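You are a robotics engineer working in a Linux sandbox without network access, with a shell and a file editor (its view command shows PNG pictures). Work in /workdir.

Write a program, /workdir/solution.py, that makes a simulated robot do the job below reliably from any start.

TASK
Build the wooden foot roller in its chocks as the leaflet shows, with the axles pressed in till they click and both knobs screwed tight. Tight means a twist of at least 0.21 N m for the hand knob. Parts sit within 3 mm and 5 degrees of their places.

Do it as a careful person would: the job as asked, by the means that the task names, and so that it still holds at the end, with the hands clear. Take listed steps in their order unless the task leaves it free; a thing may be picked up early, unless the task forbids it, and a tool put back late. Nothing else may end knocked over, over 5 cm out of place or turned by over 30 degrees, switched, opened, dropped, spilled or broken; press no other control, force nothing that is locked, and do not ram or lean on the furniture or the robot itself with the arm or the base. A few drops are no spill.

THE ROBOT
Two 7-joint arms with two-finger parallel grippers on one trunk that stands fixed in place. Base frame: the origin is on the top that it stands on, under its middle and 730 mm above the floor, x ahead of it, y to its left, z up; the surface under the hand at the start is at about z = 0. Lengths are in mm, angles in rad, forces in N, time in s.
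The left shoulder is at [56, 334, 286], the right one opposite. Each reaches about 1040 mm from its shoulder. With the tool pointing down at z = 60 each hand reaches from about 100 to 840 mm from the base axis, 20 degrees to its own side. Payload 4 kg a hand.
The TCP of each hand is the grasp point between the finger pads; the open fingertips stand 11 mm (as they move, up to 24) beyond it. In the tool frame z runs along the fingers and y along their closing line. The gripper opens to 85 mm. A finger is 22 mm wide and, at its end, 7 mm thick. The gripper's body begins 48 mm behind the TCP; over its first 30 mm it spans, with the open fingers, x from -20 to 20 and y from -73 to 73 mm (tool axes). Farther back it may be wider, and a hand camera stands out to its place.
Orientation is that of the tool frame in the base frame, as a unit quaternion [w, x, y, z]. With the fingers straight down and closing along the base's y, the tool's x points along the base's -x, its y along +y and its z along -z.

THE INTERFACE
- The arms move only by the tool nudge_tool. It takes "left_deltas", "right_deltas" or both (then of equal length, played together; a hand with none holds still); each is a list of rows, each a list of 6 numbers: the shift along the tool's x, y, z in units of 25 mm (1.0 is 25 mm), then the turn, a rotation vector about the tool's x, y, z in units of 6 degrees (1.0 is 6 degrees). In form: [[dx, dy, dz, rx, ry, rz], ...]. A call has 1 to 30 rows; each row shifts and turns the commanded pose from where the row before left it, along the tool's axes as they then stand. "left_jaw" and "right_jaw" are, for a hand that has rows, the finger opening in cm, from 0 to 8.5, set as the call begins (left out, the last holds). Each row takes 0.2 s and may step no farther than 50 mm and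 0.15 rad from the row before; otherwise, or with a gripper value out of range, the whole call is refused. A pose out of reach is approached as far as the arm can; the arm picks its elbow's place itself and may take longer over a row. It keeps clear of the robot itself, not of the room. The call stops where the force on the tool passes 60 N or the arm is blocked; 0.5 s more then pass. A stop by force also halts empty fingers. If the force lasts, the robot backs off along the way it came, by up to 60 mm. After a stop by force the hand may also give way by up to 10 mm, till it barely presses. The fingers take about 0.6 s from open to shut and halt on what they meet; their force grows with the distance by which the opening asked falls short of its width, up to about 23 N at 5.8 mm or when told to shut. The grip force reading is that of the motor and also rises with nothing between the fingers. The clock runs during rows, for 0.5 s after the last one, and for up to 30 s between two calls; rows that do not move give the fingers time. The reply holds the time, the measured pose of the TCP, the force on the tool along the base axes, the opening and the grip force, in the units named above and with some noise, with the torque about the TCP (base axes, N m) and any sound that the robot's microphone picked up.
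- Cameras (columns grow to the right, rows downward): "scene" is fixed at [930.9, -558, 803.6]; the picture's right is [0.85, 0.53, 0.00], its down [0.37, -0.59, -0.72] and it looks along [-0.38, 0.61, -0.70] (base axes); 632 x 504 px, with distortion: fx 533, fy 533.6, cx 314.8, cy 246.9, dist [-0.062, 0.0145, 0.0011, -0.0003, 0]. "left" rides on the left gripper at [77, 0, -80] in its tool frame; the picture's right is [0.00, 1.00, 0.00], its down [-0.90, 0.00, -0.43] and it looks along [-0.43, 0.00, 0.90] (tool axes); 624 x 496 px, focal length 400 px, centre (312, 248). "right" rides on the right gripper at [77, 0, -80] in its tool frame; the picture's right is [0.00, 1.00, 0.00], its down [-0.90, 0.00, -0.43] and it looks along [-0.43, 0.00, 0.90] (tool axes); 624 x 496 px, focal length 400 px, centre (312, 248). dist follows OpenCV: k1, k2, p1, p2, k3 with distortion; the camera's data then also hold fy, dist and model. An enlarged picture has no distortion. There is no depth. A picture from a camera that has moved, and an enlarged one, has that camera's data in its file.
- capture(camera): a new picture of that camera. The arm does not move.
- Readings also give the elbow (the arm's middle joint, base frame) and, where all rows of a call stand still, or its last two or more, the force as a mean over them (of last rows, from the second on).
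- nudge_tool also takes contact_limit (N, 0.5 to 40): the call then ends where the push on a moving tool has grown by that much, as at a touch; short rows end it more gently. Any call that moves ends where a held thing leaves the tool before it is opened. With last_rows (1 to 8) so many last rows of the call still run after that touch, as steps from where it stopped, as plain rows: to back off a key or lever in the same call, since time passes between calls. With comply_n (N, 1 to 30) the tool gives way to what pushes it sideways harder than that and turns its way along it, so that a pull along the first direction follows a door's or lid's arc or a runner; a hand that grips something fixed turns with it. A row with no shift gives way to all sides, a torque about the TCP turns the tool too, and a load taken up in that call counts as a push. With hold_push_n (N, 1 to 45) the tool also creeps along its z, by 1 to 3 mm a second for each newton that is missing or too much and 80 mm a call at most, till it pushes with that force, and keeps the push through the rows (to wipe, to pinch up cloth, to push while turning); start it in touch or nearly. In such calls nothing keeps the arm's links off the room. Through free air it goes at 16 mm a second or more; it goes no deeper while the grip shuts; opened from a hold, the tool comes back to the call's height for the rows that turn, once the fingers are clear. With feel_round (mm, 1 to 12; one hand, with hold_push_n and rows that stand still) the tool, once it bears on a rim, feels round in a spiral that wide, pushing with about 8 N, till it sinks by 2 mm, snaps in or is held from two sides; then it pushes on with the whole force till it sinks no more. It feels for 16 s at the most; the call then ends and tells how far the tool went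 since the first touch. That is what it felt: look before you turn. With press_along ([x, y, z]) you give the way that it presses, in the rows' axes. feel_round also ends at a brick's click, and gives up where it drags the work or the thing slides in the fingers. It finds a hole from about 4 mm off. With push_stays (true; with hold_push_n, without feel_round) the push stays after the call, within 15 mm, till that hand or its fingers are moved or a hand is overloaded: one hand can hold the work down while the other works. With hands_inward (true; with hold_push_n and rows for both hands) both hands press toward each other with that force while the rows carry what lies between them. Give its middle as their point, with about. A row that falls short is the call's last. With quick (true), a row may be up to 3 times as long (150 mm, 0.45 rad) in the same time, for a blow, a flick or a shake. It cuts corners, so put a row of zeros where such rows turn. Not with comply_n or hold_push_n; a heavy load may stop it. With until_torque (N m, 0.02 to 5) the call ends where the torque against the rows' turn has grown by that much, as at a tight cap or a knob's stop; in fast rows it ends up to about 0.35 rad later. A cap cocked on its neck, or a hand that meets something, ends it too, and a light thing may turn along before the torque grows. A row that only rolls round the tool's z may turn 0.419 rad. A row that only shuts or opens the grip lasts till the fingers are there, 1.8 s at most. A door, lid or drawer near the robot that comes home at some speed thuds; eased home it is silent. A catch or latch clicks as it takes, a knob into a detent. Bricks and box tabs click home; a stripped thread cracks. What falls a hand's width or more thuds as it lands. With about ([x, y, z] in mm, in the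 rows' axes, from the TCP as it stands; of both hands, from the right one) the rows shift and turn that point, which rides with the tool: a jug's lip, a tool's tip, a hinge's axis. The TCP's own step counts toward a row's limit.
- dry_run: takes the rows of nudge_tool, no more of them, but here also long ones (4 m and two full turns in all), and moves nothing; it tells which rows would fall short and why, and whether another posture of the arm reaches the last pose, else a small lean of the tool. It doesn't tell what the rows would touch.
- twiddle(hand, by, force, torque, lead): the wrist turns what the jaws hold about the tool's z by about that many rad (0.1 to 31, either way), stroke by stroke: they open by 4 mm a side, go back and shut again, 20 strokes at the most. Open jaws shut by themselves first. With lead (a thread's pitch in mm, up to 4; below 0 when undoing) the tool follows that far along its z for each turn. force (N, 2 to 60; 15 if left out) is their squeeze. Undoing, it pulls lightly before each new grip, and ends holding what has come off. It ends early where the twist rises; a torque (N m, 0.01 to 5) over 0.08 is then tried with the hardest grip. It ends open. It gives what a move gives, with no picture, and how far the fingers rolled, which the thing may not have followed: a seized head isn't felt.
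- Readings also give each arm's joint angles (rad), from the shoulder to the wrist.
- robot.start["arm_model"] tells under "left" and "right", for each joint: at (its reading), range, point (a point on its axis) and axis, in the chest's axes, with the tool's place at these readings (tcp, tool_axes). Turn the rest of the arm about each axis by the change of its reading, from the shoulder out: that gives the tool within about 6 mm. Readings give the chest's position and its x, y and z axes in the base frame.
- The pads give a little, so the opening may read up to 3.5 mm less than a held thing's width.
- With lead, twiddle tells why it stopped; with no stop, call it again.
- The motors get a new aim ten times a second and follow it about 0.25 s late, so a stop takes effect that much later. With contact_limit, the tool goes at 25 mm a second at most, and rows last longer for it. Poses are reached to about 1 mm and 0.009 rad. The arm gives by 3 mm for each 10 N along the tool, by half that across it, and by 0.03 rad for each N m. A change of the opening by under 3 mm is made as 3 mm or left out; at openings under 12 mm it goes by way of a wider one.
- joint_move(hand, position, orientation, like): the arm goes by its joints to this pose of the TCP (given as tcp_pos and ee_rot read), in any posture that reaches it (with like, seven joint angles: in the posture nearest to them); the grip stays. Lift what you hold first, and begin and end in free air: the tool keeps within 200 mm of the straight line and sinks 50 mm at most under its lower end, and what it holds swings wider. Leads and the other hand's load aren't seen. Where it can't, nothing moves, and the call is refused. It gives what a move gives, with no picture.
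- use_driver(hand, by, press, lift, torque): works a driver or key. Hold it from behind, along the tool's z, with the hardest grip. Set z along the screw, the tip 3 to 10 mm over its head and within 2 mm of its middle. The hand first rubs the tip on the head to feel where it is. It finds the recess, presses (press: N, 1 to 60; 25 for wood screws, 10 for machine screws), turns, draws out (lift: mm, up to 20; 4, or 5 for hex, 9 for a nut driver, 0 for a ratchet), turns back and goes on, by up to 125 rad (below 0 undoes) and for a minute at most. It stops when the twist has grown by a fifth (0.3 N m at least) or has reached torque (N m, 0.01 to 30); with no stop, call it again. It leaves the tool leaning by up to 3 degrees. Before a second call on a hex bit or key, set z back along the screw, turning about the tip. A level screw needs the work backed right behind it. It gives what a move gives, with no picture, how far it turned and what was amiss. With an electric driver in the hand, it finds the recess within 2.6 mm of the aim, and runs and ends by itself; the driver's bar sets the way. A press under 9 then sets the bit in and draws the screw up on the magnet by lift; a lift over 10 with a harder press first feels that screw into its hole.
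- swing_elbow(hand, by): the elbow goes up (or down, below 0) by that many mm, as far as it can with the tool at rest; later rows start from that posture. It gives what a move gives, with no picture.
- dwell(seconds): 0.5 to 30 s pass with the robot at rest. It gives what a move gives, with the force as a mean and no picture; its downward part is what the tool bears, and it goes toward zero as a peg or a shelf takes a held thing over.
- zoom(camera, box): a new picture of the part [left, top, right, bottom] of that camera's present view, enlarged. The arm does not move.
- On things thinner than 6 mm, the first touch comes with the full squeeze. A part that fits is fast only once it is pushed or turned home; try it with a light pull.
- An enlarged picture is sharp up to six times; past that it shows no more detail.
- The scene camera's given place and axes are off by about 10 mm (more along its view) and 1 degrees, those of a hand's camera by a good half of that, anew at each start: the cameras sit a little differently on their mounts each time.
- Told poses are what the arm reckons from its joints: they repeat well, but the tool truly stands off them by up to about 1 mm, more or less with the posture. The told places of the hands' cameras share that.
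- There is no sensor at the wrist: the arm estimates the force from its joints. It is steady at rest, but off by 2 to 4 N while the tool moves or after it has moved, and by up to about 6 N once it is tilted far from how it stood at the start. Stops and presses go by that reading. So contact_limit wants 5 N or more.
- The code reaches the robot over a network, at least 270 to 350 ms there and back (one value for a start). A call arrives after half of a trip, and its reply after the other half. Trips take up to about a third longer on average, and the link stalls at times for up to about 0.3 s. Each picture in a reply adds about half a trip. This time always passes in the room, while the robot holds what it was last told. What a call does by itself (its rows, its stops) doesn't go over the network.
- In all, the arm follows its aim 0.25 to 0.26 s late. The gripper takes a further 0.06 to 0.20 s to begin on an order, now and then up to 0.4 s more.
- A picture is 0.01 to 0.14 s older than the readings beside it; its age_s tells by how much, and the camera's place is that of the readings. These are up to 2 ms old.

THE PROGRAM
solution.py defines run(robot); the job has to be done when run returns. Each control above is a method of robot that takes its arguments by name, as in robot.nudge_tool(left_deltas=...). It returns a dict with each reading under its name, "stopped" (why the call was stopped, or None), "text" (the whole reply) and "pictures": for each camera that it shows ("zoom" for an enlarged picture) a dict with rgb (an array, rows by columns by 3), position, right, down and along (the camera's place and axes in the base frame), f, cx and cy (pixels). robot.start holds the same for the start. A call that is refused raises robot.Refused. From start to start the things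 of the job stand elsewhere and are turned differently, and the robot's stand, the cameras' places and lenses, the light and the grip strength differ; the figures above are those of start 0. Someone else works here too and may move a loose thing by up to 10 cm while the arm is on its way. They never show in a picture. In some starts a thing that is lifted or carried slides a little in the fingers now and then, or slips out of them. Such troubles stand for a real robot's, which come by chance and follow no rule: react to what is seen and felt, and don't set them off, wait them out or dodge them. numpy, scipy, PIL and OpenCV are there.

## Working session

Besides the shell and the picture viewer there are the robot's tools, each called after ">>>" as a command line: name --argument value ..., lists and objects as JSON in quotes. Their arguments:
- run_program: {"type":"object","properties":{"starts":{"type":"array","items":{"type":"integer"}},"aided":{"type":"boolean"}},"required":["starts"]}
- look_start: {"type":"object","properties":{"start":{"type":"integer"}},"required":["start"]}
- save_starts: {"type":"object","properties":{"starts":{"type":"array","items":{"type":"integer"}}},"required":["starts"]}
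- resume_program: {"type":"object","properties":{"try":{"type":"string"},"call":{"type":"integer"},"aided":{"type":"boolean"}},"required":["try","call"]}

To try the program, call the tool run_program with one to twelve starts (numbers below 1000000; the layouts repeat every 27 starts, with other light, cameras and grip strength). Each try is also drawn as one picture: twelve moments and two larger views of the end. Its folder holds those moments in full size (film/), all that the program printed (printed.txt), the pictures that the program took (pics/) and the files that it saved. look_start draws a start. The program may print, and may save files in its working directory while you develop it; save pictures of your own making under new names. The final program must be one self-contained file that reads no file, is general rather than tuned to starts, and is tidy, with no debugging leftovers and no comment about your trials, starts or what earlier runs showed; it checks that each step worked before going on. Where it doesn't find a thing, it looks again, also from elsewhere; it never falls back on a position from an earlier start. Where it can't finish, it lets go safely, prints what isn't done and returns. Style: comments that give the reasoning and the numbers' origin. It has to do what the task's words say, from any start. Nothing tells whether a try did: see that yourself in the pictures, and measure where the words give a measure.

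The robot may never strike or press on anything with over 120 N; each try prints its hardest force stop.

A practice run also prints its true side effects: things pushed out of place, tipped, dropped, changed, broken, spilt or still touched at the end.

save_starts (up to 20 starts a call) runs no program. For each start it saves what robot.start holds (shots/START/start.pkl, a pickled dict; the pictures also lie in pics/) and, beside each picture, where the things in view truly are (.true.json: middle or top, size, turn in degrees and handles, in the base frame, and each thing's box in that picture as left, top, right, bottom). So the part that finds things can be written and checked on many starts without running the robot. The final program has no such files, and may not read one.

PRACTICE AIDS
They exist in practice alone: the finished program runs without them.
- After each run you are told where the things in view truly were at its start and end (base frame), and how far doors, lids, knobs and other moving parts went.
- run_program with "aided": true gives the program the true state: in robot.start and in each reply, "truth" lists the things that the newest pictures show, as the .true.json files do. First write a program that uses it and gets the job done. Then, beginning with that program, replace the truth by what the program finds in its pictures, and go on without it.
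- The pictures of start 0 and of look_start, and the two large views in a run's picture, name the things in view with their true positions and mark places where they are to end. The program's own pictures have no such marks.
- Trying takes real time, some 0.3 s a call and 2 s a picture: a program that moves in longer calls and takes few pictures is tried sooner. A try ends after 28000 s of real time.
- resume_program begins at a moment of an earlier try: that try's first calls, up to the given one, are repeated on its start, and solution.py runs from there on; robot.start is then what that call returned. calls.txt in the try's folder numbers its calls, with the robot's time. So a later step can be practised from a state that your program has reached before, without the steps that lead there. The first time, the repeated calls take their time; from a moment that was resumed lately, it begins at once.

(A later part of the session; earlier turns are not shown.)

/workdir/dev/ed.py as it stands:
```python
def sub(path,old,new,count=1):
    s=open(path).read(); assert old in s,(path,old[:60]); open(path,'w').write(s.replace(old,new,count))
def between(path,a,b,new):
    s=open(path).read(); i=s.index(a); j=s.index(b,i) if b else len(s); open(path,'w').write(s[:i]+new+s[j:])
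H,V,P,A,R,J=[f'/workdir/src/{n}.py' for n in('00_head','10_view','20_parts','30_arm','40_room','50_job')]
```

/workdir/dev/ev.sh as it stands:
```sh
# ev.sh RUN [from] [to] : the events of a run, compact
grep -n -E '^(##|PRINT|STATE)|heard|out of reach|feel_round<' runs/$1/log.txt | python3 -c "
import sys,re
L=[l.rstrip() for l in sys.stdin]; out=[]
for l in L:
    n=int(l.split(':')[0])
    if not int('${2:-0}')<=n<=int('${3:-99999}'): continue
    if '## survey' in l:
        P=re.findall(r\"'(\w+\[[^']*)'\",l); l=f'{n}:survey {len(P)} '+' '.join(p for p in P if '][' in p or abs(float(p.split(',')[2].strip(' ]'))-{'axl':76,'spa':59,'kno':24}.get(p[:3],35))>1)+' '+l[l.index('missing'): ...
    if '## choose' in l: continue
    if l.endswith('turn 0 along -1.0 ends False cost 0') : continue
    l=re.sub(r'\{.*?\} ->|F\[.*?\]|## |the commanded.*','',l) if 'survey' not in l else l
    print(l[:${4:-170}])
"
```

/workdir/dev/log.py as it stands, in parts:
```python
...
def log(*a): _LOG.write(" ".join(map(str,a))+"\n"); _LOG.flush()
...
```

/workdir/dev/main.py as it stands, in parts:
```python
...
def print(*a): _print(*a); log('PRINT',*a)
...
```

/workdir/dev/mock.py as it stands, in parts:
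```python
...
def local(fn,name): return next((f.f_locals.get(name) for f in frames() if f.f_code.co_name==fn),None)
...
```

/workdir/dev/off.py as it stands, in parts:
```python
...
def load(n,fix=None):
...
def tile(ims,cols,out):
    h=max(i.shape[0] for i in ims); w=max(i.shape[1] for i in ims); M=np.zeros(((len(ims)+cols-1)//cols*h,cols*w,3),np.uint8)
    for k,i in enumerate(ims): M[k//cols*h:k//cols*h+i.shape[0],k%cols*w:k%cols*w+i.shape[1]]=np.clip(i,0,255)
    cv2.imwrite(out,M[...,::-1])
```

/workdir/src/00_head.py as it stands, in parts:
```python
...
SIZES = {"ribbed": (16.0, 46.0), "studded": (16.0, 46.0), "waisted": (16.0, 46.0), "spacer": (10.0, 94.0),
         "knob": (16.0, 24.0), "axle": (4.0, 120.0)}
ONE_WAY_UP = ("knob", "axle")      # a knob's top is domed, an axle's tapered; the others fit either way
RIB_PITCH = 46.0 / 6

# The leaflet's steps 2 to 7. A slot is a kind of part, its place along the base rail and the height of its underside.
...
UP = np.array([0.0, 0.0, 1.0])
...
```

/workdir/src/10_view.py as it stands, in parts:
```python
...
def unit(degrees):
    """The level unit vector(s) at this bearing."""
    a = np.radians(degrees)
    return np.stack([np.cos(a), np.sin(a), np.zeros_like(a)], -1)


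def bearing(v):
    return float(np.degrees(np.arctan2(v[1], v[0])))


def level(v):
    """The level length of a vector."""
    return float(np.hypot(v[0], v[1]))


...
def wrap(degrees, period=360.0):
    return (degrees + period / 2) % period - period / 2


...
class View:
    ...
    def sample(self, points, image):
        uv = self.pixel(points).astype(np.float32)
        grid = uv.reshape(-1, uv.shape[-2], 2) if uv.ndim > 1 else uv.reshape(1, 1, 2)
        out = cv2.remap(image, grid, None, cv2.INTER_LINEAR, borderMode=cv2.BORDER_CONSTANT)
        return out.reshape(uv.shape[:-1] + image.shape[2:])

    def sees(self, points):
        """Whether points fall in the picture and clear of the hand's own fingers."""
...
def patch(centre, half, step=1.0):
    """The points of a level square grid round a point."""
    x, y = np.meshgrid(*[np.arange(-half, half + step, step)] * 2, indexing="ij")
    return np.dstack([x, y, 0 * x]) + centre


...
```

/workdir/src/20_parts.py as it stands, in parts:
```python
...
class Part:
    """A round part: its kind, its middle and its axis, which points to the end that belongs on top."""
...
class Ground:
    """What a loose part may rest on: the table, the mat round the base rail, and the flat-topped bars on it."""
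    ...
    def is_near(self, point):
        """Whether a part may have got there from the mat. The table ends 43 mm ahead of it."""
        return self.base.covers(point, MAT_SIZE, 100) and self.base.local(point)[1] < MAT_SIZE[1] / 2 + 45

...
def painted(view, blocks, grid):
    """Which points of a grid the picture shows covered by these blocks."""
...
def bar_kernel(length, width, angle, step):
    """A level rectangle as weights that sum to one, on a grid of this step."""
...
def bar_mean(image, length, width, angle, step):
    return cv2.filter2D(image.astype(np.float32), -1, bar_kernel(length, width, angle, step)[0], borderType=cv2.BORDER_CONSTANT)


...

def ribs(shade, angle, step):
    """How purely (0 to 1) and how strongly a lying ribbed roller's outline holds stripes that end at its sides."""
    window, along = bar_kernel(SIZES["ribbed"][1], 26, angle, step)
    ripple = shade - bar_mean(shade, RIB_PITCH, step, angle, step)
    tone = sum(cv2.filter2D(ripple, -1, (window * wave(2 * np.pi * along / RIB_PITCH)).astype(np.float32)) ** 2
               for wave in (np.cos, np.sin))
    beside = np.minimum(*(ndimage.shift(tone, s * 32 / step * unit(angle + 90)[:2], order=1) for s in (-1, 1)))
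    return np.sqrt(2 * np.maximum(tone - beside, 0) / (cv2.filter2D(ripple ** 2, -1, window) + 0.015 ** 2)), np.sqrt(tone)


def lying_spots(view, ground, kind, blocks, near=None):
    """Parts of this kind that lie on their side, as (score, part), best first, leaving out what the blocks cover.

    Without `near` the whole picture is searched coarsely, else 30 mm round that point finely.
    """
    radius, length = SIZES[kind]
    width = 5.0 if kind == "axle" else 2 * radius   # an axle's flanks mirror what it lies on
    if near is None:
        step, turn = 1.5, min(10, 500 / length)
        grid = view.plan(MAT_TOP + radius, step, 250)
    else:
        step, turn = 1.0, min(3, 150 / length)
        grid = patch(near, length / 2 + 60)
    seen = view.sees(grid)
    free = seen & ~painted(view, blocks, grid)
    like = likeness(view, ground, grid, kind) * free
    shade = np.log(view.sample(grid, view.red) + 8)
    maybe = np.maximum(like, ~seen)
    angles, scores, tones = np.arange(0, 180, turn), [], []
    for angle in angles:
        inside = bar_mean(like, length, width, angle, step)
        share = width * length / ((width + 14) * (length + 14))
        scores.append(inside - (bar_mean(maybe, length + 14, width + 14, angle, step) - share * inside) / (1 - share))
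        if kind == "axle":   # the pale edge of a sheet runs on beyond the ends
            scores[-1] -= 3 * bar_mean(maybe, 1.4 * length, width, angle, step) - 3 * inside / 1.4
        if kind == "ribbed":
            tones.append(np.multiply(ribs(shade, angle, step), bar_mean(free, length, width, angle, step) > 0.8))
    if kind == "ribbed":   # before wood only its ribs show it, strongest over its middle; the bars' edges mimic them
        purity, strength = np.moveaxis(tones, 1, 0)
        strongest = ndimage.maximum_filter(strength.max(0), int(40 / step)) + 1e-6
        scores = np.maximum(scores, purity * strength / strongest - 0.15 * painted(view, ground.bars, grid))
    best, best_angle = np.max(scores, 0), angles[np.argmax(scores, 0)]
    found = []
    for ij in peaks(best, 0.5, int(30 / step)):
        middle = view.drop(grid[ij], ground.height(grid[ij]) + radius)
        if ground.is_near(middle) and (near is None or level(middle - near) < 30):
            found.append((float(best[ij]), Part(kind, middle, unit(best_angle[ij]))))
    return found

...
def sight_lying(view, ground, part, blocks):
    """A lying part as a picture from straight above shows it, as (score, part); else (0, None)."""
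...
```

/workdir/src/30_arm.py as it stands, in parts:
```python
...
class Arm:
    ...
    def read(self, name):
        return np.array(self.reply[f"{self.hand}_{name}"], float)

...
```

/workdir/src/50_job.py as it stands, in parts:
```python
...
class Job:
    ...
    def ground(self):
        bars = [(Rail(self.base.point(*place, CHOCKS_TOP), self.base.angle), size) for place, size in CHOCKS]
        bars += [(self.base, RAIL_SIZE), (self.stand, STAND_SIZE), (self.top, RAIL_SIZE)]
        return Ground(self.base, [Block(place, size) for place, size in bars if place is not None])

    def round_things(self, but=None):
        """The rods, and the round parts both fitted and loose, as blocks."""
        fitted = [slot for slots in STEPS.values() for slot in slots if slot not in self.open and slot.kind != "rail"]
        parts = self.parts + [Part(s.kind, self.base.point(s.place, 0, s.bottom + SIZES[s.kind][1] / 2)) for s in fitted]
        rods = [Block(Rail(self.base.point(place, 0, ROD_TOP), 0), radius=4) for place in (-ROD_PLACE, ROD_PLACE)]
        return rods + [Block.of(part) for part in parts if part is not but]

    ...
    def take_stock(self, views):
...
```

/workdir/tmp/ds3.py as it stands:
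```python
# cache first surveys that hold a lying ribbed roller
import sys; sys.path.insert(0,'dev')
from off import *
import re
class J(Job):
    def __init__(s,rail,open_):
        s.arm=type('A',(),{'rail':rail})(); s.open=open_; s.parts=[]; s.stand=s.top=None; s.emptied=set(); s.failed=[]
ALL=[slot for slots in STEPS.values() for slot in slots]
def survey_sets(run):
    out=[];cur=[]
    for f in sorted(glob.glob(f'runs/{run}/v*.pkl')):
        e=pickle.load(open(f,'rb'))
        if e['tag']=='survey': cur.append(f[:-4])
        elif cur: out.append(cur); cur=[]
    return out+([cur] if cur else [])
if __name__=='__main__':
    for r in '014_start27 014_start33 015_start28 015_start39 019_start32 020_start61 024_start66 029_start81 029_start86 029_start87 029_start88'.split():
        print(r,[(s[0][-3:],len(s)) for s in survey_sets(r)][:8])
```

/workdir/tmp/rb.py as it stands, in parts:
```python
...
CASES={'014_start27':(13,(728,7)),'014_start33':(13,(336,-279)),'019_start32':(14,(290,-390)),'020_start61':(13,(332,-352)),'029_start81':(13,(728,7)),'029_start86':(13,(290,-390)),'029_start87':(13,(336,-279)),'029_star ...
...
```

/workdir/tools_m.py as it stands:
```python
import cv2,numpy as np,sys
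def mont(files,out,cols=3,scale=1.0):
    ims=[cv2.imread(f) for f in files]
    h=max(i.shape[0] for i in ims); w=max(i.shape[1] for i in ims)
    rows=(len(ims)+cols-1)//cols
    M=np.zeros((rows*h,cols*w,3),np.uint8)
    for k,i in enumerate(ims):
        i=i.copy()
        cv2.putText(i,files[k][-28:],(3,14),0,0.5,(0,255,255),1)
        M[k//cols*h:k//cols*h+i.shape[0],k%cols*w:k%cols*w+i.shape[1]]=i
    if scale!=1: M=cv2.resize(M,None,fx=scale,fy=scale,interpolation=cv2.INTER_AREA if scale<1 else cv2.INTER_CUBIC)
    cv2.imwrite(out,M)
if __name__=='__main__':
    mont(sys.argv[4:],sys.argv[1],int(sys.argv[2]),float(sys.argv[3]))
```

```bash
cd /workdir; cat > tmp/rb2.py <<'E'
import sys; sys.path.insert(0,'dev'); sys.path.insert(0,'tmp')
from rb import *
tiles=[]
for r in CASES:
    a,_=CASES[r]; vs=[load(f'runs/{r}/v{i:03d}') for i in range(a,a+30)]
    T=[t for v in vs for t in v.truth or [] if t['name'].startswith('ribbed') and t.get('tilt',0)>80][0]
    P=np.array(T['centre']); ax=unit(T['yaw']+90); ac=np.cross(UP,ax); n=0
    for v in vs:
        if not v.sees(P+25*unit(np.arange(0,360,45))).all() or level(v.pos-P)>260: continue
        s,al=np.meshgrid(np.arange(-32,32,0.25),np.radians(np.arange(-70,71,1.5)))
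        g=P+s[...,None]*ax+15*(np.sin(al)[...,None]*ac+np.cos(al)[...,None]*UP)
        im=np.log(v.sample(g,v.rgb[...,2].copy())+8)
        prof=im[30:64].mean(0); rp=prof-ndimage.uniform_filter1d(prof,31); m=np.abs(s[0])<19
        ps=np.arange(6,10,0.05); amp=[abs((rp[m]*np.exp(2j*np.pi*s[0][m]/p)).mean()) for p in ps]
        print(r,v.name[-4:],round(level(v.pos-P)),'pitch %.2f amp %.3f rms %.3f'%(ps[np.argmax(amp)],max(amp),rp[m].std()))
        if n<4: tiles.append(np.dstack([128+(im-np.median(im))*350]*3)); n+=1
    while n<4: tiles.append(tiles[0]*0); n+=1
tile(tiles,4,'tmp/o.png')
E
python3 tmp/rb2.py
```

```text
014_start27 v017 210 pitch 7.40 amp 0.031 rms 0.049
014_start27 v022 201 pitch 7.30 amp 0.040 rms 0.066
014_start27 v028 89 pitch 7.25 amp 0.072 rms 0.111
014_start27 v038 108 pitch 7.40 amp 0.070 rms 0.109
014_start33 v015 206 pitch 7.30 amp 0.096 rms 0.141
014_start33 v016 259 pitch 7.05 amp 0.078 rms 0.121
014_start33 v035 75 pitch 7.20 amp 0.080 rms 0.116
014_start33 v036 174 pitch 7.20 amp 0.072 rms 0.104
019_start32 v015 200 pitch 7.35 amp 0.107 rms 0.153
019_start32 v035 81 pitch 7.40 amp 0.064 rms 0.094
019_start32 v036 186 pitch 7.30 amp 0.062 rms 0.092
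020_start61 v014 201 pitch 7.25 amp 0.083 rms 0.117
020_start61 v015 240 pitch 7.25 amp 0.074 rms 0.106
020_start61 v034 54 pitch 7.10 amp 0.065 rms 0.092
020_start61 v035 140 pitch 7.15 amp 0.056 rms 0.079
020_start61 v036 246 pitch 7.25 amp 0.056 rms 0.080
029_start81 v017 215 pitch 7.30 amp 0.033 rms 0.050
029_start81 v022 203 pitch 7.35 amp 0.044 rms 0.071
029_start81 v028 92 pitch 7.25 amp 0.063 rms 0.101
029_start81 v038 111 pitch 7.25 amp 0.055 rms 0.083
029_start86 v014 200 pitch 7.30 amp 0.119 rms 0.172
029_start86 v015 255 pitch 7.25 amp 0.111 rms 0.161
029_start86 v034 73 pitch 7.30 amp 0.078 rms 0.115
029_start86 v035 176 pitch 7.45 amp 0.085 rms 0.127
029_start87 v015 203 pitch 7.20 amp 0.104 rms 0.147
029_start87 v016 257 pitch 7.25 amp 0.077 rms 0.125
029_start87 v035 73 pitch 7.25 amp 0.090 rms 0.128
029_start87 v036 173 pitch 7.40 amp 0.079 rms 0.112
029_start88 v014 203 pitch 7.20 amp 0.077 rms 0.115
029_start88 v015 248 pitch 7.20 amp 0.065 rms 0.099
029_start88 v034 62 pitch 7.10 amp 0.076 rms 0.114
029_start88 v035 154 pitch 7.25 amp 0.065 rms 0.100
```

View /workdir/tmp/o.png

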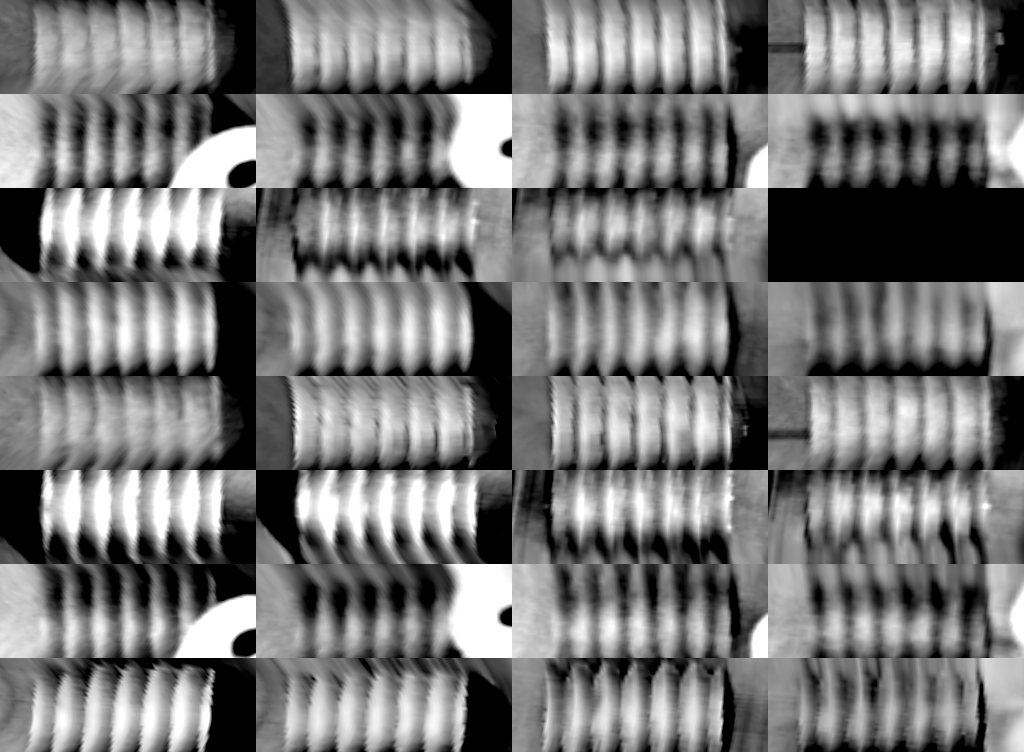

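```bash
cd /workdir; cp -r src tmp/src_v7; cat > tmp/p.py <<'E'
from ed import *
sub(H,"RIB_PITCH = 46.0 / 6\n","RIB_PITCH = 7.2\n")
s=open(P).read()
a=s.index("def ribs(shade, angle, step):"); b=s.index("def lying_spots(")
s=s[:a]+'''def ribs(view, grid, angle, step):
    """How purely (0 to 1) and how strongly the back of a roller lying at each point of a grid would show ribs.

    They show best in blue, which bright light doesn't wash out. Stripes that run on beside the roller don't count.
    """
    def tone(ripple, length):
        window, along = bar_kernel(length, 4, angle, step)
        waves = (window * wave(2 * np.pi * along / RIB_PITCH) for wave in (np.cos, np.sin))
        return sum(cv2.filter2D(ripple, -1, wave.astype(np.float32)) ** 2 for wave in waves)

    across, blue = unit(angle + 90), np.log(view.rgb[..., 2] + 8)
    lines = [view.sample(grid + 15 * (x * across + z * UP), blue) for z, x, _ in unit(np.arange(-40, 41, 20))]
    ripples = np.array([line - bar_mean(line, RIB_PITCH, step, angle, step) for line in lines])
    inner = tone(ripples.mean(0), 5 * RIB_PITCH)
    beside = np.minimum(*(ndimage.shift(inner, s * 32 / step * across[:2], order=1) for s in (-1, 1)))
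    power = bar_mean((ripples ** 2).mean(0), 5 * RIB_PITCH, 4, angle, step) + 0.015 ** 2
    return np.sqrt(2 * np.maximum(inner - beside, 0) / power), np.sqrt(tone(ripples.mean(0), SIZES["ribbed"][1]))


'''+s[b:]
s=s.replace("    shade = np.log(view.sample(grid, view.red) + 8)\n    maybe","    maybe").replace("np.multiply(ribs(shade, angle, step),","np.multiply(ribs(view, grid, angle, step),")
open(P,'w').write(s)
E
PYTHONPATH=dev python3 tmp/p.py; cat > tmp/rb3.py <<'E'
import sys; sys.path.insert(0,'dev'); sys.path.insert(0,'tmp')
from ds3 import *
cv2.setNumThreads(1)
CASES={'014_start27':13,'014_start33':13,'019_start32':14,'020_start61':13,'029_start81':13,'029_start86':13,'029_start87':13,'029_start88':13}
for r in list(CASES)[int(sys.argv[1])::2]:
    a=CASES[r]; vs=[load(f'runs/{r}/v{i:03d}') for i in range(a,a+30)]
    j=J(vs[-1].rail,list(ALL)); j.take_stock(vs); g=j.ground(); B=j.round_things()
    T=[t for v in vs for t in v.truth or [] if t['name'].startswith('ribbed') and t.get('tilt',0)>80][0]; P=np.array(T['centre'])
    t0=time.time(); sp=[s for v in vs for s in lying_spots(v,g,'ribbed',B)]
    print(r,'%.0fs'%(time.time()-t0),'TRUE',[(round(s,2),*(p.middle-P)[:2].round().astype(int).tolist(),round(wrap(bearing(p.axis)-T['yaw']-90,180))) for s,p in sp if level(p.middle-P)<20])
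    F=sorted([(round(s,2),*p.middle[:2].round().astype(int).tolist()) for s,p in sp if level(p.middle-P)>=20],reverse=True)
    print('    FALSE',len(F),F[:7],flush=True)
E
(python3 tmp/rb3.py 0 > tmp/r0.txt &) ; python3 tmp/rb3.py 1 > tmp/r1.txt; sleep 8; cat tmp/r0.txt tmp/r1.txt
```

```text
014_start27 17s TRUE [(0.71, 4, 1, 0), (0.69, 3, -1, 0), (0.83, 4, 0, 0), (0.84, 3, -1, 0)]
    FALSE 18 [(0.65, 287, 33), (0.6, 305, -363), (0.59, 286, 34), (0.58, 349, -268), (0.58, 283, 25), (0.56, 315, -454), (0.55, 467, -464)]
019_start32 17s TRUE [(0.87, -1, 3, -3), (0.85, 0, 4, -3), (0.81, -4, 5, -3), (0.79, -1, 12, -3)]
    FALSE 17 [(0.65, 242, -5), (0.61, 244, -9), (0.59, 661, 275), (0.59, 303, 49), (0.58, 302, -164), (0.57, 670, 275), (0.57, 246, -13)]
029_start81 17s TRUE [(0.71, 0, 1, 0), (0.69, 2, -1, 0), (0.81, 1, -1, 0), (0.84, 0, 0, 0)]
    FALSE 7 [(0.6, 283, 15), (0.59, 348, -267), (0.57, 285, 32), (0.56, 281, 15), (0.54, 287, 35), (0.53, 298, -21), (0.52, 333, -252)]
029_start87 17s TRUE [(0.78, -8, 2, -4), (0.81, -8, 4, -4), (0.89, -1, 4, -4), (0.9, -2, 5, -4)]
    FALSE 5 [(0.59, 313, -468), (0.55, 619, 374), (0.54, 324, -473), (0.52, 353, -39), (0.52, 309, -468)]
014_start33 17s TRUE [(0.87, -7, 3, -4), (0.83, -8, 4, -4), (0.86, -2, 6, -4), (0.85, -3, 8, -4)]
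    FALSE 11 [(0.63, 292, 58), (0.6, 456, -563), (0.56, 300, 43), (0.54, 437, -591), (0.54, 312, -468), (0.54, 288, 40), (0.52, 626, -564)]
020_start61 17s TRUE [(0.83, 1, 1, -4), (0.85, 0, 2, -4), (0.55, -1, 3, -4), (0.81, -1, 6, -4), (0.85, -1, 6, -4), (0.76, -2, 0, 6)]
    FALSE 9 [(0.62, 312, -466), (0.59, 306, 51), (0.55, 368, -110), (0.52, 460, -566), (0.52, 291, -525), (0.52, 286, -244), (0.51, 442, -591)]
029_start86 17s TRUE [(0.85, -1, 3, -3), (0.83, 0, 2, -3), (0.86, -3, 2, -3), (0.84, -2, 4, -3)]
    FALSE 10 [(0.68, 243, -1), (0.58, 245, -524), (0.57, 245, -12), (0.57, 245, -21), (0.54, 263, -461), (0.54, 251, -7), (0.54, 240, -528)]
029_start88 17s TRUE [(0.76, -3, 4, -4), (0.83, -2, 4, -4), (0.83, -2, 7, -4), (0.86, -4, 7, -4)]
    FALSE 13 [(0.74, 307, 54), (0.63, 314, 37), (0.62, 438, -587), (0.6, 356, 33), (0.58, 303, 34), (0.57, 373, -105), (0.56, 315, -550)]
```

```bash
cd /workdir; cat > tmp/p.py <<'E'
from ed import *
sub(P,"""    if kind == "ribbed":   # before wood only its ribs show it, strongest over its middle; the bars' edges mimic them
""","""    if kind == "ribbed":   # before wood only its ribs show it, strongest over its middle; edges mimic them up to 0.6
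""")
sub(P,"purity * strength / strongest - 0.15 * painted(view, ground.bars, grid))","purity * strength / strongest - 0.1)")
E
PYTHONPATH=dev python3 tmp/p.py; cat > tmp/rb4.py <<'E'
import sys; sys.path.insert(0,'dev'); sys.path.insert(0,'tmp')
from ds3 import *
S=pickle.load(open('tmp/ribset.pkl','rb'))
seen=set()
for n,tag,t in S:
    e=pickle.load(open(n+'.pkl','rb')); P=np.array(t['centre'])
    if level(np.array(e['position'])-P)>(45 if tag=='sight' else 80): continue
    key=(n.split('/')[1],tuple(np.round(P/20)),tag,tuple(np.round(np.array(e['position'])/30)))
    if key in seen: continue
    seen.add(key); v=load(n)
    if not v.sees(P+28*unit(np.arange(0,360,45))).all(): continue
    j=J(v.rail,list(ALL)); ax=unit(t['yaw']+90)
    s,p=sight_lying(v,j.ground(),Part('ribbed',P+[5,-4,0],ax),j.round_things())
    off=np.array([533,0,0]) 
    print(n[5:],tag,P,round(level(v.pos-P)),round(s,2),p and ('along %.1f across %.1f angle %.0f'%((p.middle-P)@ax,(p.middle-P)@np.cross(UP,ax),wrap(bearing(p.axis)-bearing(ax),180))))
E
python3 tmp/rb4.py
```

```text
014_start33/v035 survey [ 335. -276.   15.] 75 0.85 along 1.7 across 4.3 angle -0
014_start33/v103 sight [ 335. -276.   15.] 7 0.84 along -0.0 across 0.0 angle -0
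015_start39/v058 run [543. 191.  27.] 15 0.89 along -0.1 across 2.0 angle -1
019_start32/v035 survey [ 293. -394.   15.] 81 0.78 along 0.9 across -0.1 angle -2
019_start32/v070 survey [ 293. -394.   15.] 4 0.73 along -0.4 across -5.1 angle -2
019_start32/v148 survey [ 293. -394.   15.] 78 0.79 along -1.8 across -3.4 angle 1
019_start32/v179 survey [ 293. -394.   15.] 25 0.58 along 1.1 across -0.8 angle 1
019_start32/v197 sight [ 293. -394.   15.] 8 0.77 along -0.4 across -5.1 angle 1
019_start32/v200 sight [ 547. -174.   27.] 2 0.89 along 1.1 across 0.9 angle -1
020_start61/v034 survey [ 332. -352.   15.] 54 0.82 along -1.2 across 2.9 angle -0
020_start61/v076 survey [ 332. -352.   15.] 63 0.82 along -1.5 across 5.0 angle -0
020_start61/v167 sight [ 332. -352.   15.] 4 0.83 along -0.3 across 3.0 angle -0
024_start66/v080 survey [ 651. -202.   27.] 21 0.86 along 0.1 across 0.0 angle 0
024_start66/v085 sight [ 651. -202.   27.] 5 0.9 along 0.8 across 0.6 angle 0
029_start81/v072 survey [728.   7.  15.] 69 0.0 None
029_start81/v157 sight [728.   7.  15.] 3 0.78 along 1.0 across 3.0 angle 0
029_start84/v095 sight [ 569. -313.   27.] 18 0.89 along -0.1 across 1.0 angle 1
029_start86/v034 survey [ 293. -394.   15.] 73 0.8 along 1.9 across 0.1 angle 1
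029_start86/v071 survey [ 293. -394.   15.] 10 0.76 along 0.1 across -1.0 angle 1
029_start86/v126 sight [ 293. -394.   15.] 4 0.76 along -0.5 across -4.1 angle -2
029_start87/v035 survey [ 335. -276.   15.] 73 0.84 along 2.1 across 0.4 angle -0
029_start87/v158 sight [ 335. -276.   15.] 4 0.83 along -0.3 across 3.0 angle -0
029_start88/v034 survey [ 332. -352.   15.] 62 0.81 along 0.0 across 1.1 angle -0
029_start88/v072 survey [ 332. -352.   15.] 77 0.76 along -2.5 across 5.0 angle 3
029_start88/v140 survey [ 332. -352.   15.] 63 0.73 along -2.5 across 5.9 angle -3
029_start88/v275 survey [ 332. -352.   15.] 75 0.78 along 1.1 across 1.1 angle -0
029_start88/v399 survey [ 332. -352.   15.] 76 0.78 along 2.1 across 1.2 angle -0
```

```bash
cd /workdir; cat > tmp/rb5.py <<'E'
import sys; sys.path.insert(0,'dev'); sys.path.insert(0,'tmp')
from ds3 import *
v=load('runs/029_start81/v072'); P=np.array([728,7,15.]); j=J(v.rail,list(ALL)); print(v.rail.middle,v.rail.local(P),v.pos)
Ground.is_near=lambda s,p:True
print([(round(s,2),p.middle.round(1),v.rail.local(p.middle)) for s,p in lying_spots(v,j.ground(),'ribbed',j.round_things(),P)])
tile([v.rgb],1,'tmp/o.png')
E
python3 tmp/rb5.py
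```

```text
[532.41018152  24.4011525   28.        ] (np.float64(-17.806802613066402), np.float64(195.55330470657367)) [659.68311761  16.27505474 388.59825429]
[]
```

View /workdir/tmp/o.png

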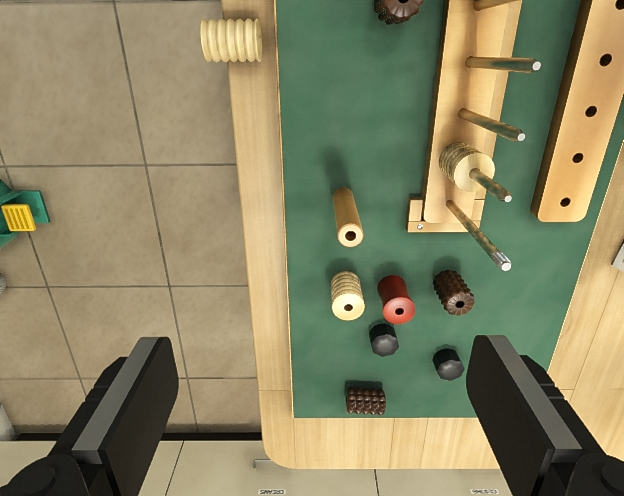

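```bash
cd /workdir; cat > tmp/p.py <<'E'
from ed import *
sub(P,"""        purity, strength = np.moveaxis(tones, 1, 0)
""","""        purity, strength = np.moveaxis(tones, 1, 0)
        strength = strength * (purity > 0.6)
""")
sub(P,"MAT_SIZE[1] / 2 + 45","MAT_SIZE[1] / 2 + 50")
E
PYTHONPATH=dev python3 tmp/p.py; python3 tmp/rb4.py | cut -c1-130; (python3 tmp/rb3.py 0 > tmp/r0.txt &) ; python3 tmp/rb3.py 1 > tmp/r1.txt; sleep 8; cat tmp/r0.txt tmp/r1.txt
```

```text
014_start33/v035 survey [ 335. -276.   15.] 75 0.85 along 1.7 across 4.3 angle -0
014_start33/v103 sight [ 335. -276.   15.] 7 0.84 along -0.0 across 0.0 angle -0
015_start39/v058 run [543. 191.  27.] 15 0.89 along -0.1 across 2.0 angle -1
019_start32/v035 survey [ 293. -394.   15.] 81 0.78 along 0.9 across -0.1 angle -2
019_start32/v070 survey [ 293. -394.   15.] 4 0.73 along -0.4 across -5.1 angle -2
019_start32/v148 survey [ 293. -394.   15.] 78 0.79 along -1.8 across -3.4 angle 1
019_start32/v179 survey [ 293. -394.   15.] 25 0.77 along 0.6 across -4.9 angle -2
019_start32/v197 sight [ 293. -394.   15.] 8 0.77 along -0.4 across -5.1 angle 1
019_start32/v200 sight [ 547. -174.   27.] 2 0.89 along 1.1 across 0.9 angle -1
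020_start61/v034 survey [ 332. -352.   15.] 54 0.82 along -1.2 across 2.9 angle -0
020_start61/v076 survey [ 332. -352.   15.] 63 0.82 along -1.5 across 5.0 angle -0
020_start61/v167 sight [ 332. -352.   15.] 4 0.83 along -0.3 across 3.0 angle -0
024_start66/v080 survey [ 651. -202.   27.] 21 0.86 along 0.1 across 0.0 angle 0
024_start66/v085 sight [ 651. -202.   27.] 5 0.9 along 0.8 across 0.6 angle 0
029_start81/v072 survey [728.   7.  15.] 69 0.7 along -0.8 across 1.0 angle 0
029_start81/v157 sight [728.   7.  15.] 3 0.78 along 1.0 across 3.0 angle 0
029_start84/v095 sight [ 569. -313.   27.] 18 0.89 along -0.1 across 1.0 angle 1
029_start86/v034 survey [ 293. -394.   15.] 73 0.8 along 1.9 across 0.1 angle 1
029_start86/v071 survey [ 293. -394.   15.] 10 0.76 along 0.1 across -1.0 angle 1
029_start86/v126 sight [ 293. -394.   15.] 4 0.76 along -0.5 across -4.1 angle -2
029_start87/v035 survey [ 335. -276.   15.] 73 0.84 along 2.1 across 0.4 angle -0
029_start87/v158 sight [ 335. -276.   15.] 4 0.83 along -0.3 across 3.0 angle -0
029_start88/v034 survey [ 332. -352.   15.] 62 0.81 along 0.0 across 1.1 angle -0
029_start88/v072 survey [ 332. -352.   15.] 77 0.76 along -2.5 across 5.0 angle 3
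029_start88/v140 survey [ 332. -352.   15.] 63 0.73 along -2.5 across 5.9 angle -3
029_start88/v275 survey [ 332. -352.   15.] 75 0.78 along 1.1 across 1.1 angle -0
029_start88/v399 survey [ 332. -352.   15.] 76 0.78 along 2.1 across 1.2 angle -0
014_start27 18s TRUE [(0.7, 3, 1, 0), (0.61, 4, 1, 0), (0.59, 3, -1, 0), (0.73, 4, 0, 0), (0.74, 3, -1, 0), (0.7, 3, -4, 0)]
    FALSE 14 [(0.6, 305, -363), (0.56, 315, -454), (0.55, 467, -464), (0.55, 287, 33), (0.54, 459, 550), (0.53, 719, 154), (0.53, 316, -362)]
019_start32 17s TRUE [(0.58, -2, -3, 7), (0.77, -1, 3, -3), (0.75, 0, 4, -3), (0.6, -2, -5, 7), (0.71, -4, 5, -3), (0.69, -1, 12, -3)]
    FALSE 13 [(0.59, 661, 275), (0.59, 303, 49), (0.58, 302, -164), (0.57, 670, 275), (0.56, 240, -527), (0.55, 242, -5), (0.54, 670, 55)]
029_start81 17s TRUE [(0.61, 0, 1, 0), (0.59, 2, -1, 0), (0.71, 1, -1, 0), (0.74, 0, 0, 0), (0.56, 2, -9, 0)]
    FALSE 2 [(0.52, 283, 15), (0.5, 285, 32)]
029_start87 17s TRUE [(0.68, -8, 2, -4), (0.71, -8, 4, -4), (0.79, -1, 4, -4), (0.84, -2, 0, -4)]
    FALSE 6 [(0.59, 313, -468), (0.55, 619, 374), (0.54, 324, -473), (0.52, 353, -39), (0.52, 309, -468), (0.51, 325, -248)]
014_start33 18s TRUE [(0.77, -7, 3, -4), (0.73, -8, 4, -4), (0.76, -2, 6, -4), (0.85, -2, 1, -4)]
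    FALSE 9 [(0.6, 456, -563), (0.54, 437, -591), (0.54, 312, -468), (0.53, 292, 58), (0.52, 626, -564), (0.52, 357, -31), (0.52, 326, -248)]
020_start61 17s TRUE [(0.73, 1, 1, -4), (0.75, 0, 2, -4), (0.71, -1, 3, -4), (0.71, -1, 6, -4), (0.75, -1, 6, -4), (0.76, -2, 0, 6)]
    FALSE 9 [(0.62, 312, -466), (0.52, 460, -566), (0.52, 358, -117), (0.52, 291, -525), (0.52, 286, -244), (0.51, 442, -591), (0.51, 368, -96)]
029_start86 18s TRUE [(0.75, -1, 3, -3), (0.73, 0, 2, -3), (0.76, -3, 2, -3), (0.74, -2, 4, -3)]
    FALSE 5 [(0.58, 245, -524), (0.58, 243, -1), (0.54, 263, -461), (0.54, 240, -528), (0.5, 245, -21)]
029_start88 17s TRUE [(0.66, -3, 4, -4), (0.73, -2, 4, -4), (0.68, -4, 7, -4), (0.73, -2, 7, -4), (0.76, -4, 7, -4), (0.65, -3, 7, -4)]
    FALSE 13 [(0.64, 307, 54), (0.62, 438, -587), (0.6, 356, 33), (0.56, 315, -550), (0.54, 315, -550), (0.54, 306, 28), (0.54, 299, -452)]
```

```bash
cd /workdir; for r in 029_start92 029_start103; do echo == $r; bash dev/ev.sh $r 0 99999 200 | grep -v 'taps\|heard: snap' | sed -n 8,44p; done
```

```text
== 029_start92
173:sight axle[438.0, -230.5, 76.0]
180:take True right yaw -90 tilt 0 turn 0 along -1.0 ends False cost 25 load [-0.3  0.  14.8]
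183:296.9 r t2<lower<_l2   [482.7, -91.4, 282.7] y-90.2  gap 21.6 ['heard: thud']
185:STATE INJECT axle f=0.28 [('studde', [-265, -204], 15, 90)]
186:PRINT Setback: injected axle.
254:survey 15 studded[330.2, -238.4, 16.0][1.0, 0.0, 0.0] missing {'axle': 1}
259:sight axle[438.1, -185.9, 76.0]
266:take True right yaw -90 tilt 0 turn 0 along -1.0 ends False cost 25 load [-0.1 -0.  14.4]
279:PRINT Setback: parts are missing: 1 axle.
347:survey 14 studded[330.3, -238.7, 16.0][1.0, 0.0, 0.0] missing {'axle': 1}
349:PRINT Setback: parts are missing: 1 axle.
416:survey 14 studded[330.0, -240.7, 16.0][1.0, 0.0, 0.0] missing {'axle': 1}
418:PRINT Setback: parts are missing: 1 axle.
485:survey 14 studded[328.8, -230.8, 16.0][1.0, 0.0, 0.0] missing {'axle': 1}
487:PRINT Setback: parts are missing: 1 axle.
554:survey 15 axle[276.7, 150.0, 4.0][-0.03, 1.0, 0.0] studded[330.4, -240.1, 16.0][1.0, 0.0, 0.0] missing {}
556:PRINT Setback: there is no room to take the axle part.
623:survey 14 studded[330.4, -238.4, 16.0][1.0, 0.0, 0.0] missing {'axle': 1}
625:PRINT Setback: parts are missing: 1 axle.
692:survey 14 studded[329.5, -239.8, 16.0][1.0, 0.0, 0.0] missing {'axle': 1}
694:PRINT Setback: parts are missing: 1 axle.
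761:survey 14 studded[330.2, -230.6, 16.0][1.0, 0.0, 0.0] missing {'axle': 1}
763:PRINT Setback: parts are missing: 1 axle.
830:survey 15 axle[276.8, 149.9, 4.0][-0.03, 1.0, 0.0] studded[330.3, -239.7, 16.0][1.0, 0.0, 0.0] missing {}
832:PRINT Setback: there is no room to take the axle part.
899:survey 14 studded[330.0, -238.3, 16.0][1.0, 0.0, 0.0] missing {'axle': 1}
901:PRINT Setback: parts are missing: 1 axle.
968:survey 14 studded[329.8, -241.3, 16.0][1.0, 0.0, 0.0] missing {'axle': 1}
970:PRINT Setback: parts are missing: 1 axle.
1037:survey 14 studded[329.3, -230.7, 16.0][1.0, 0.0, 0.0] missing {'axle': 1}
1039:PRINT Setback: parts are missing: 1 axle.
1106:survey 15 axle[276.5, 153.0, 4.0][-0.03, 1.0, 0.0] studded[329.8, -239.4, 16.0][1.0, 0.0, 0.0] missing {}
1108:PRINT Setback: there is no room to take the axle part.
1175:survey 14 studded[330.7, -239.0, 16.0][1.0, 0.0, 0.0] missing {'axle': 1}
1177:PRINT Setback: parts are missing: 1 axle.
1244:survey 14 studded[330.2, -240.9, 16.0][1.0, 0.0, 0.0] missing {'axle': 1}
1246:PRINT Setback: parts are missing: 1 axle.
== 029_start103
128:sight axle[438.0, -330.8, 76.0]
135:take True right yaw -90 tilt 0 turn 0 along -1.0 ends False cost 25 load [-0.3 -0.  14. ]
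138:229.7 r t2<lower<_l2   [491.1, -165.7, 280.9] y-90.0  gap 22.4 ['heard: thud']
140:STATE INJECT axle f=0.37 []
141:PRINT Setback: injected axle.
209:survey 16 studded[336.2, -338.0, 23.0] axle[325.0, 67.5, 4.0][0.04, 1.0, 0.0] missing {}
214:sight axle[438.2, -285.8, 76.0]
221:take True right yaw -90 tilt 0 turn 0 along -1.0 ends False cost 25 load [ 0.7  0.  15.3]
235:PRINT Setback: there is no room to take the axle part.
303:survey 15 studded[336.3, -338.0, 23.0] axle[325.6, 76.2, 4.0][0.04, 1.0, 0.0] missing {}
305:PRINT Setback: there is no room to take the axle part.
372:survey 14 studded[336.2, -338.2, 23.0] missing {'axle': 1}
374:PRINT Setback: parts are missing: 1 axle.
441:survey 14 studded[336.3, -338.2, 23.0] missing {'axle': 1}
443:PRINT Setback: parts are missing: 1 axle.
510:survey 14 studded[336.0, -338.0, 23.0] missing {'axle': 1}
512:PRINT Setback: parts are missing: 1 axle.
579:survey 15 studded[336.3, -338.0, 23.0] axle[325.4, 66.8, 4.0][0.04, 1.0, 0.0] missing {}
581:PRINT Setback: there is no room to take the axle part.
648:survey 14 studded[336.1, -338.1, 23.0] missing {'axle': 1}
650:PRINT Setback: parts are missing: 1 axle.
717:survey 14 studded[336.2, -338.1, 23.0] missing {'axle': 1}
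719:PRINT Setback: parts are missing: 1 axle.
786:survey 14 studded[336.2, -338.1, 23.0] missing {'axle': 1}
788:PRINT Setback: parts are missing: 1 axle.
855:survey 15 studded[336.2, -338.0, 23.0] axle[324.1, 65.6, 4.0][0.04, 1.0, 0.0] missing {}
857:PRINT Setback: there is no room to take the axle part.
924:survey 14 studded[336.2, -338.1, 23.0] missing {'axle': 1}
926:PRINT Setback: parts are missing: 1 axle.
993:survey 14 studded[336.1, -338.2, 23.0] missing {'axle': 1}
995:PRINT Setback: parts are missing: 1 axle.
1062:survey 14 studded[336.2, -338.0, 23.0] missing {'axle': 1}
1064:PRINT Setback: parts are missing: 1 axle.
1131:survey 15 studded[336.4, -338.0, 23.0] axle[325.4, 76.5, 4.0][0.04, 1.0, 0.0] missing {}
1133:PRINT Setback: there is no room to take the axle part.
1200:survey 14 studded[336.3, -338.1, 23.0] missing {'axle': 1}
1202:PRINT Setback: parts are missing: 1 axle.
```

```bash
cd /workdir; for r in 029_start92 029_start103; do grep -n PIC runs/$r/log.txt | awk -F: '$1>'$([ $r = 029_start92 ] && echo 186 || echo 141) | head -12 | awk '{print $3}' | tr '\n' ' '; echo; done; python3 - <<'E'
import pickle,glob
for r in ('029_start92','029_start103'):
    S=set()
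    for f in sorted(glob.glob(f'/workdir/runs/{r}/v*.pkl'))[60:130]:
        for t in pickle.load(open(f,'rb'))['truth'] or []:
            if t['name'].startswith('axle'): S.add((tuple(t['centre']),t.get('yaw'),t.get('tilt')))
    print(r,sorted(S,key=str))
E
```

```text
v052 v053 v054 v055 v056 v057 v058 v059 v060 v061 v062 v063 
v031 v032 v033 v034 v035 v036 v037 v038 v039 v040 v041 v042 
029_start92 [((533.0, -15.0, 76.0), 90.0, 0), ((533.0, -55.0, 76.0), 90.0, 0), ((533.0, 25.0, 76.0), 90.0, 0)]
029_start103 [((533.0, -115.0, 76.0), 90.0, 0), ((533.0, -155.0, 76.0), 90.0, 0), ((533.0, -75.0, 76.0), 90.0, 0)]
```

```bash
cd /workdir; python3 tools_m.py tmp/o.png 3 0.85 runs/029_start92/v05{3,4,5}.png runs/029_start103/v03{2,3,4}.png
```

```text
(no output)
```

View /workdir/tmp/o.png

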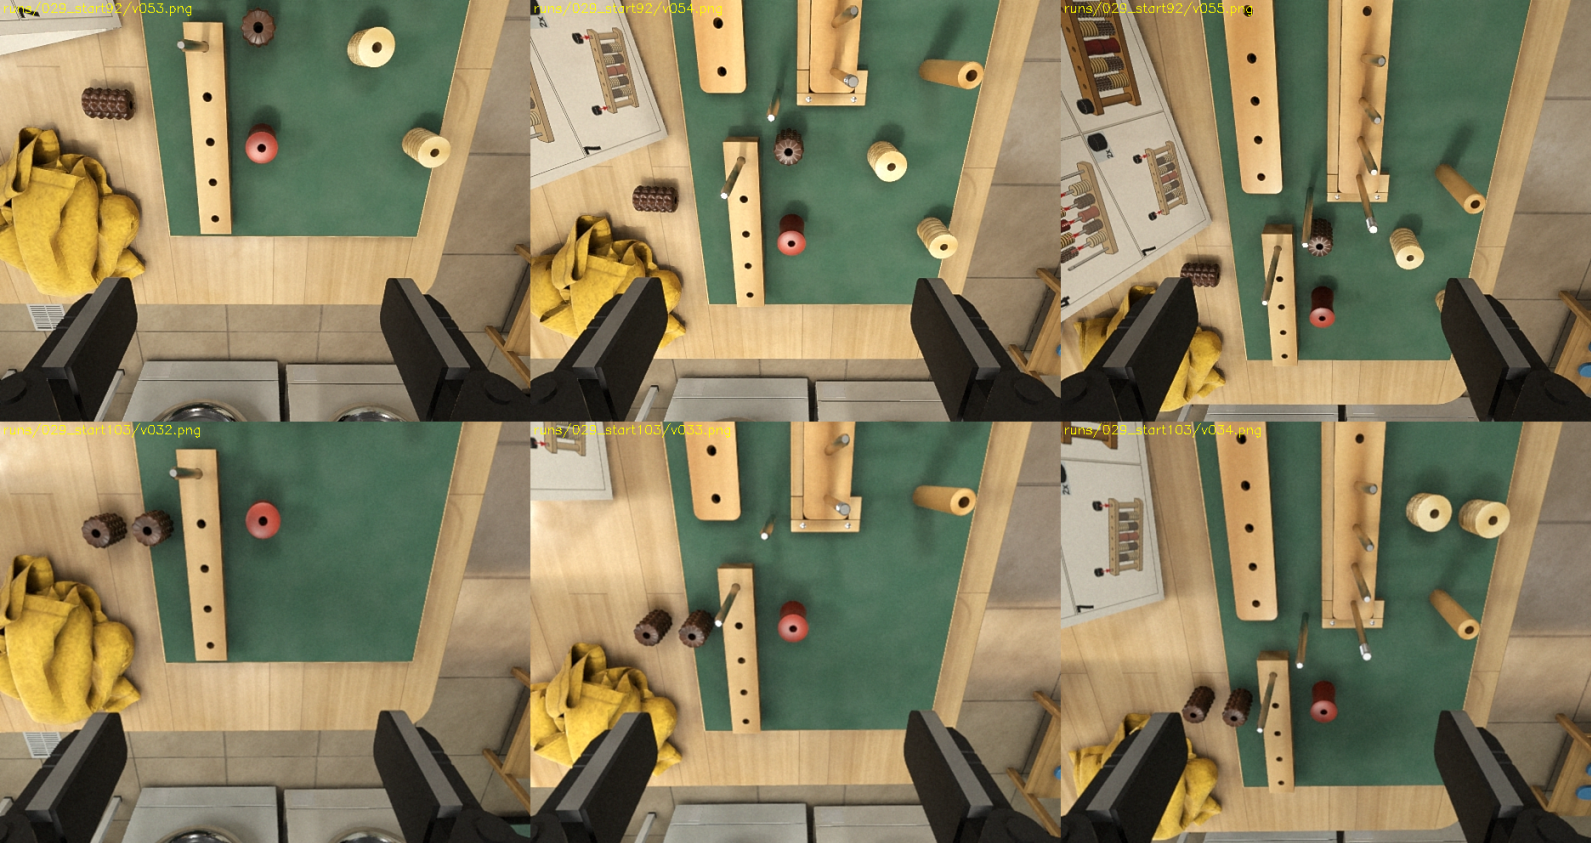

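```bash
cd /workdir; grep -n "fit_circle(" src/*.py | cut -c1-140; cat > tmp/at.py <<'E'
import sys; sys.path.insert(0,'dev'); sys.path.insert(0,'tmp')
from ds3 import *
def pale(view,grid,R=7,k=1,s=1.3):
    shade=-np.log(view.sample(grid,view.rgb[...,2].copy())+8.0)
    inside=cv2.GaussianBlur(shade,(0,0),s); outside=cv2.GaussianBlur(shade,(0,0),1.2)
    ring=np.stack([np.roll(outside,np.rint(R*u[:2]).astype(int),(0,1)) for u in unit(np.arange(0,360,30))])
    return (np.partition(ring,k,axis=0)[k]-inside)*view.sees(grid)
rows=[];tiles=[]
for r in sorted(glob.glob('runs/02[059]_*')):
    fs=sorted(glob.glob(r+'/v*.pkl'))[12:60]; o=[];n=0
    for f in fs:
        e=pickle.load(open(f,'rb'))
        if e['tag'] not in('survey','sight') or e['rail'] is None: continue
        v=None
        for t in e['truth'] or []:
            if t['name'].startswith('axle') and t.get('tilt',0)<5:
                top=np.array(t['centre'])+[0,0,60]; d=np.array(e['position'])-top; ang=np.degrees(np.arctan2(level(d),d[2]))
                if ang>40: continue
                v=v or load(f[:-4]); g=patch(top,14)
                if not v.sees(g[::7,::7]).all(): continue
                sc=pale(v,g)[9:20,9:20].max(); rows.append((ang,sc,e['tag']=='sight',t['centre'][0]>470)); o.append(sc)
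                if sc<0.15 and n<3: n+=1; tiles.append(v.sample(patch(top,14,0.35),v.rgb))
    print(r,len(o),np.round(np.percentile(o,[5,25,50,75]),2) if o else '')
rows=np.array(rows)
for s in (0,1):
  for a in range(0,40,8):
    m=(rows[:,0]>=a)&(rows[:,0]<a+8)&(rows[:,2]==s)
    if m.sum(): print('sight' if s else 'survey',a,m.sum(),np.round(np.percentile(rows[m,1],[5,25,50,75]),2))
tile(tiles[:60],15,'tmp/o.png')
E
python3 tmp/at.py
```

```text
src/10_view.py:123:def fit_circle(view, centre, radius, slack=2.0, sign=1, gamma=1.0):
src/10_view.py:189:    middle, fitted, share = fit_circle(view, guess, radius, slack)
src/20_parts.py:102:        bore, radius, share = fit_circle(view, spot, BORE_RADIUS)
src/20_parts.py:297:        bore, radius, share = fit_circle(view, spot, BORE_RADIUS)
runs/020_start46 13 [0.06 0.28 0.5  0.65]
runs/020_start51 0 
runs/020_start52 26 [0.08 0.19 0.32 0.52]
runs/020_start61 20 [-0.03  0.24  0.45  0.64]
runs/020_start63 9 [0.08 0.16 0.42 0.66]
runs/020_start64 14 [0.01 0.07 0.36 0.6 ]
runs/020_start65 14 [0.02 0.32 0.5  0.67]
runs/020_start74 24 [0.04 0.31 0.47 0.69]
runs/025_start55 21 [0.01 0.18 0.39 0.64]
runs/025_start56 21 [0.07 0.31 0.51 0.75]
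runs/025_start58 23 [0.08 0.31 0.4  0.65]
runs/025_start62 22 [0.06 0.15 0.4  0.65]
runs/025_start69 21 [-0.04  0.32  0.51  0.69]
runs/025_start75 20 [0.12 0.28 0.47 0.72]
runs/025_start77 18 [0.   0.19 0.45 0.72]
runs/025_start80 18 [0.01 0.16 0.43 0.68]
runs/029_start103 29 [0.06 0.27 0.45 0.74]
runs/029_start106 28 [0.08 0.21 0.41 0.63]
runs/029_start81 20 [0.07 0.35 0.53 0.68]
runs/029_start84 19 [-0.01  0.34  0.61  0.72]
runs/029_start86 26 [0.04 0.29 0.45 0.67]
runs/029_start87 22 [0.05 0.23 0.39 0.59]
runs/029_start88 30 [0.01 0.17 0.29 0.48]
runs/029_start92 21 [0.03 0.28 0.5  0.67]
survey 0 2 [0.12 0.13 0.15 0.17]
survey 8 77 [0.05 0.12 0.21 0.31]
survey 16 118 [0.24 0.37 0.57 0.65]
survey 24 78 [0.27 0.39 0.6  0.75]
survey 32 129 [0.14 0.39 0.66 0.78]
sight 0 1 [-0.02 -0.02 -0.02 -0.02]
sight 8 45 [-0.03  0.01  0.03  0.06]
sight 24 29 [0.16 0.28 0.33 0.41]
```

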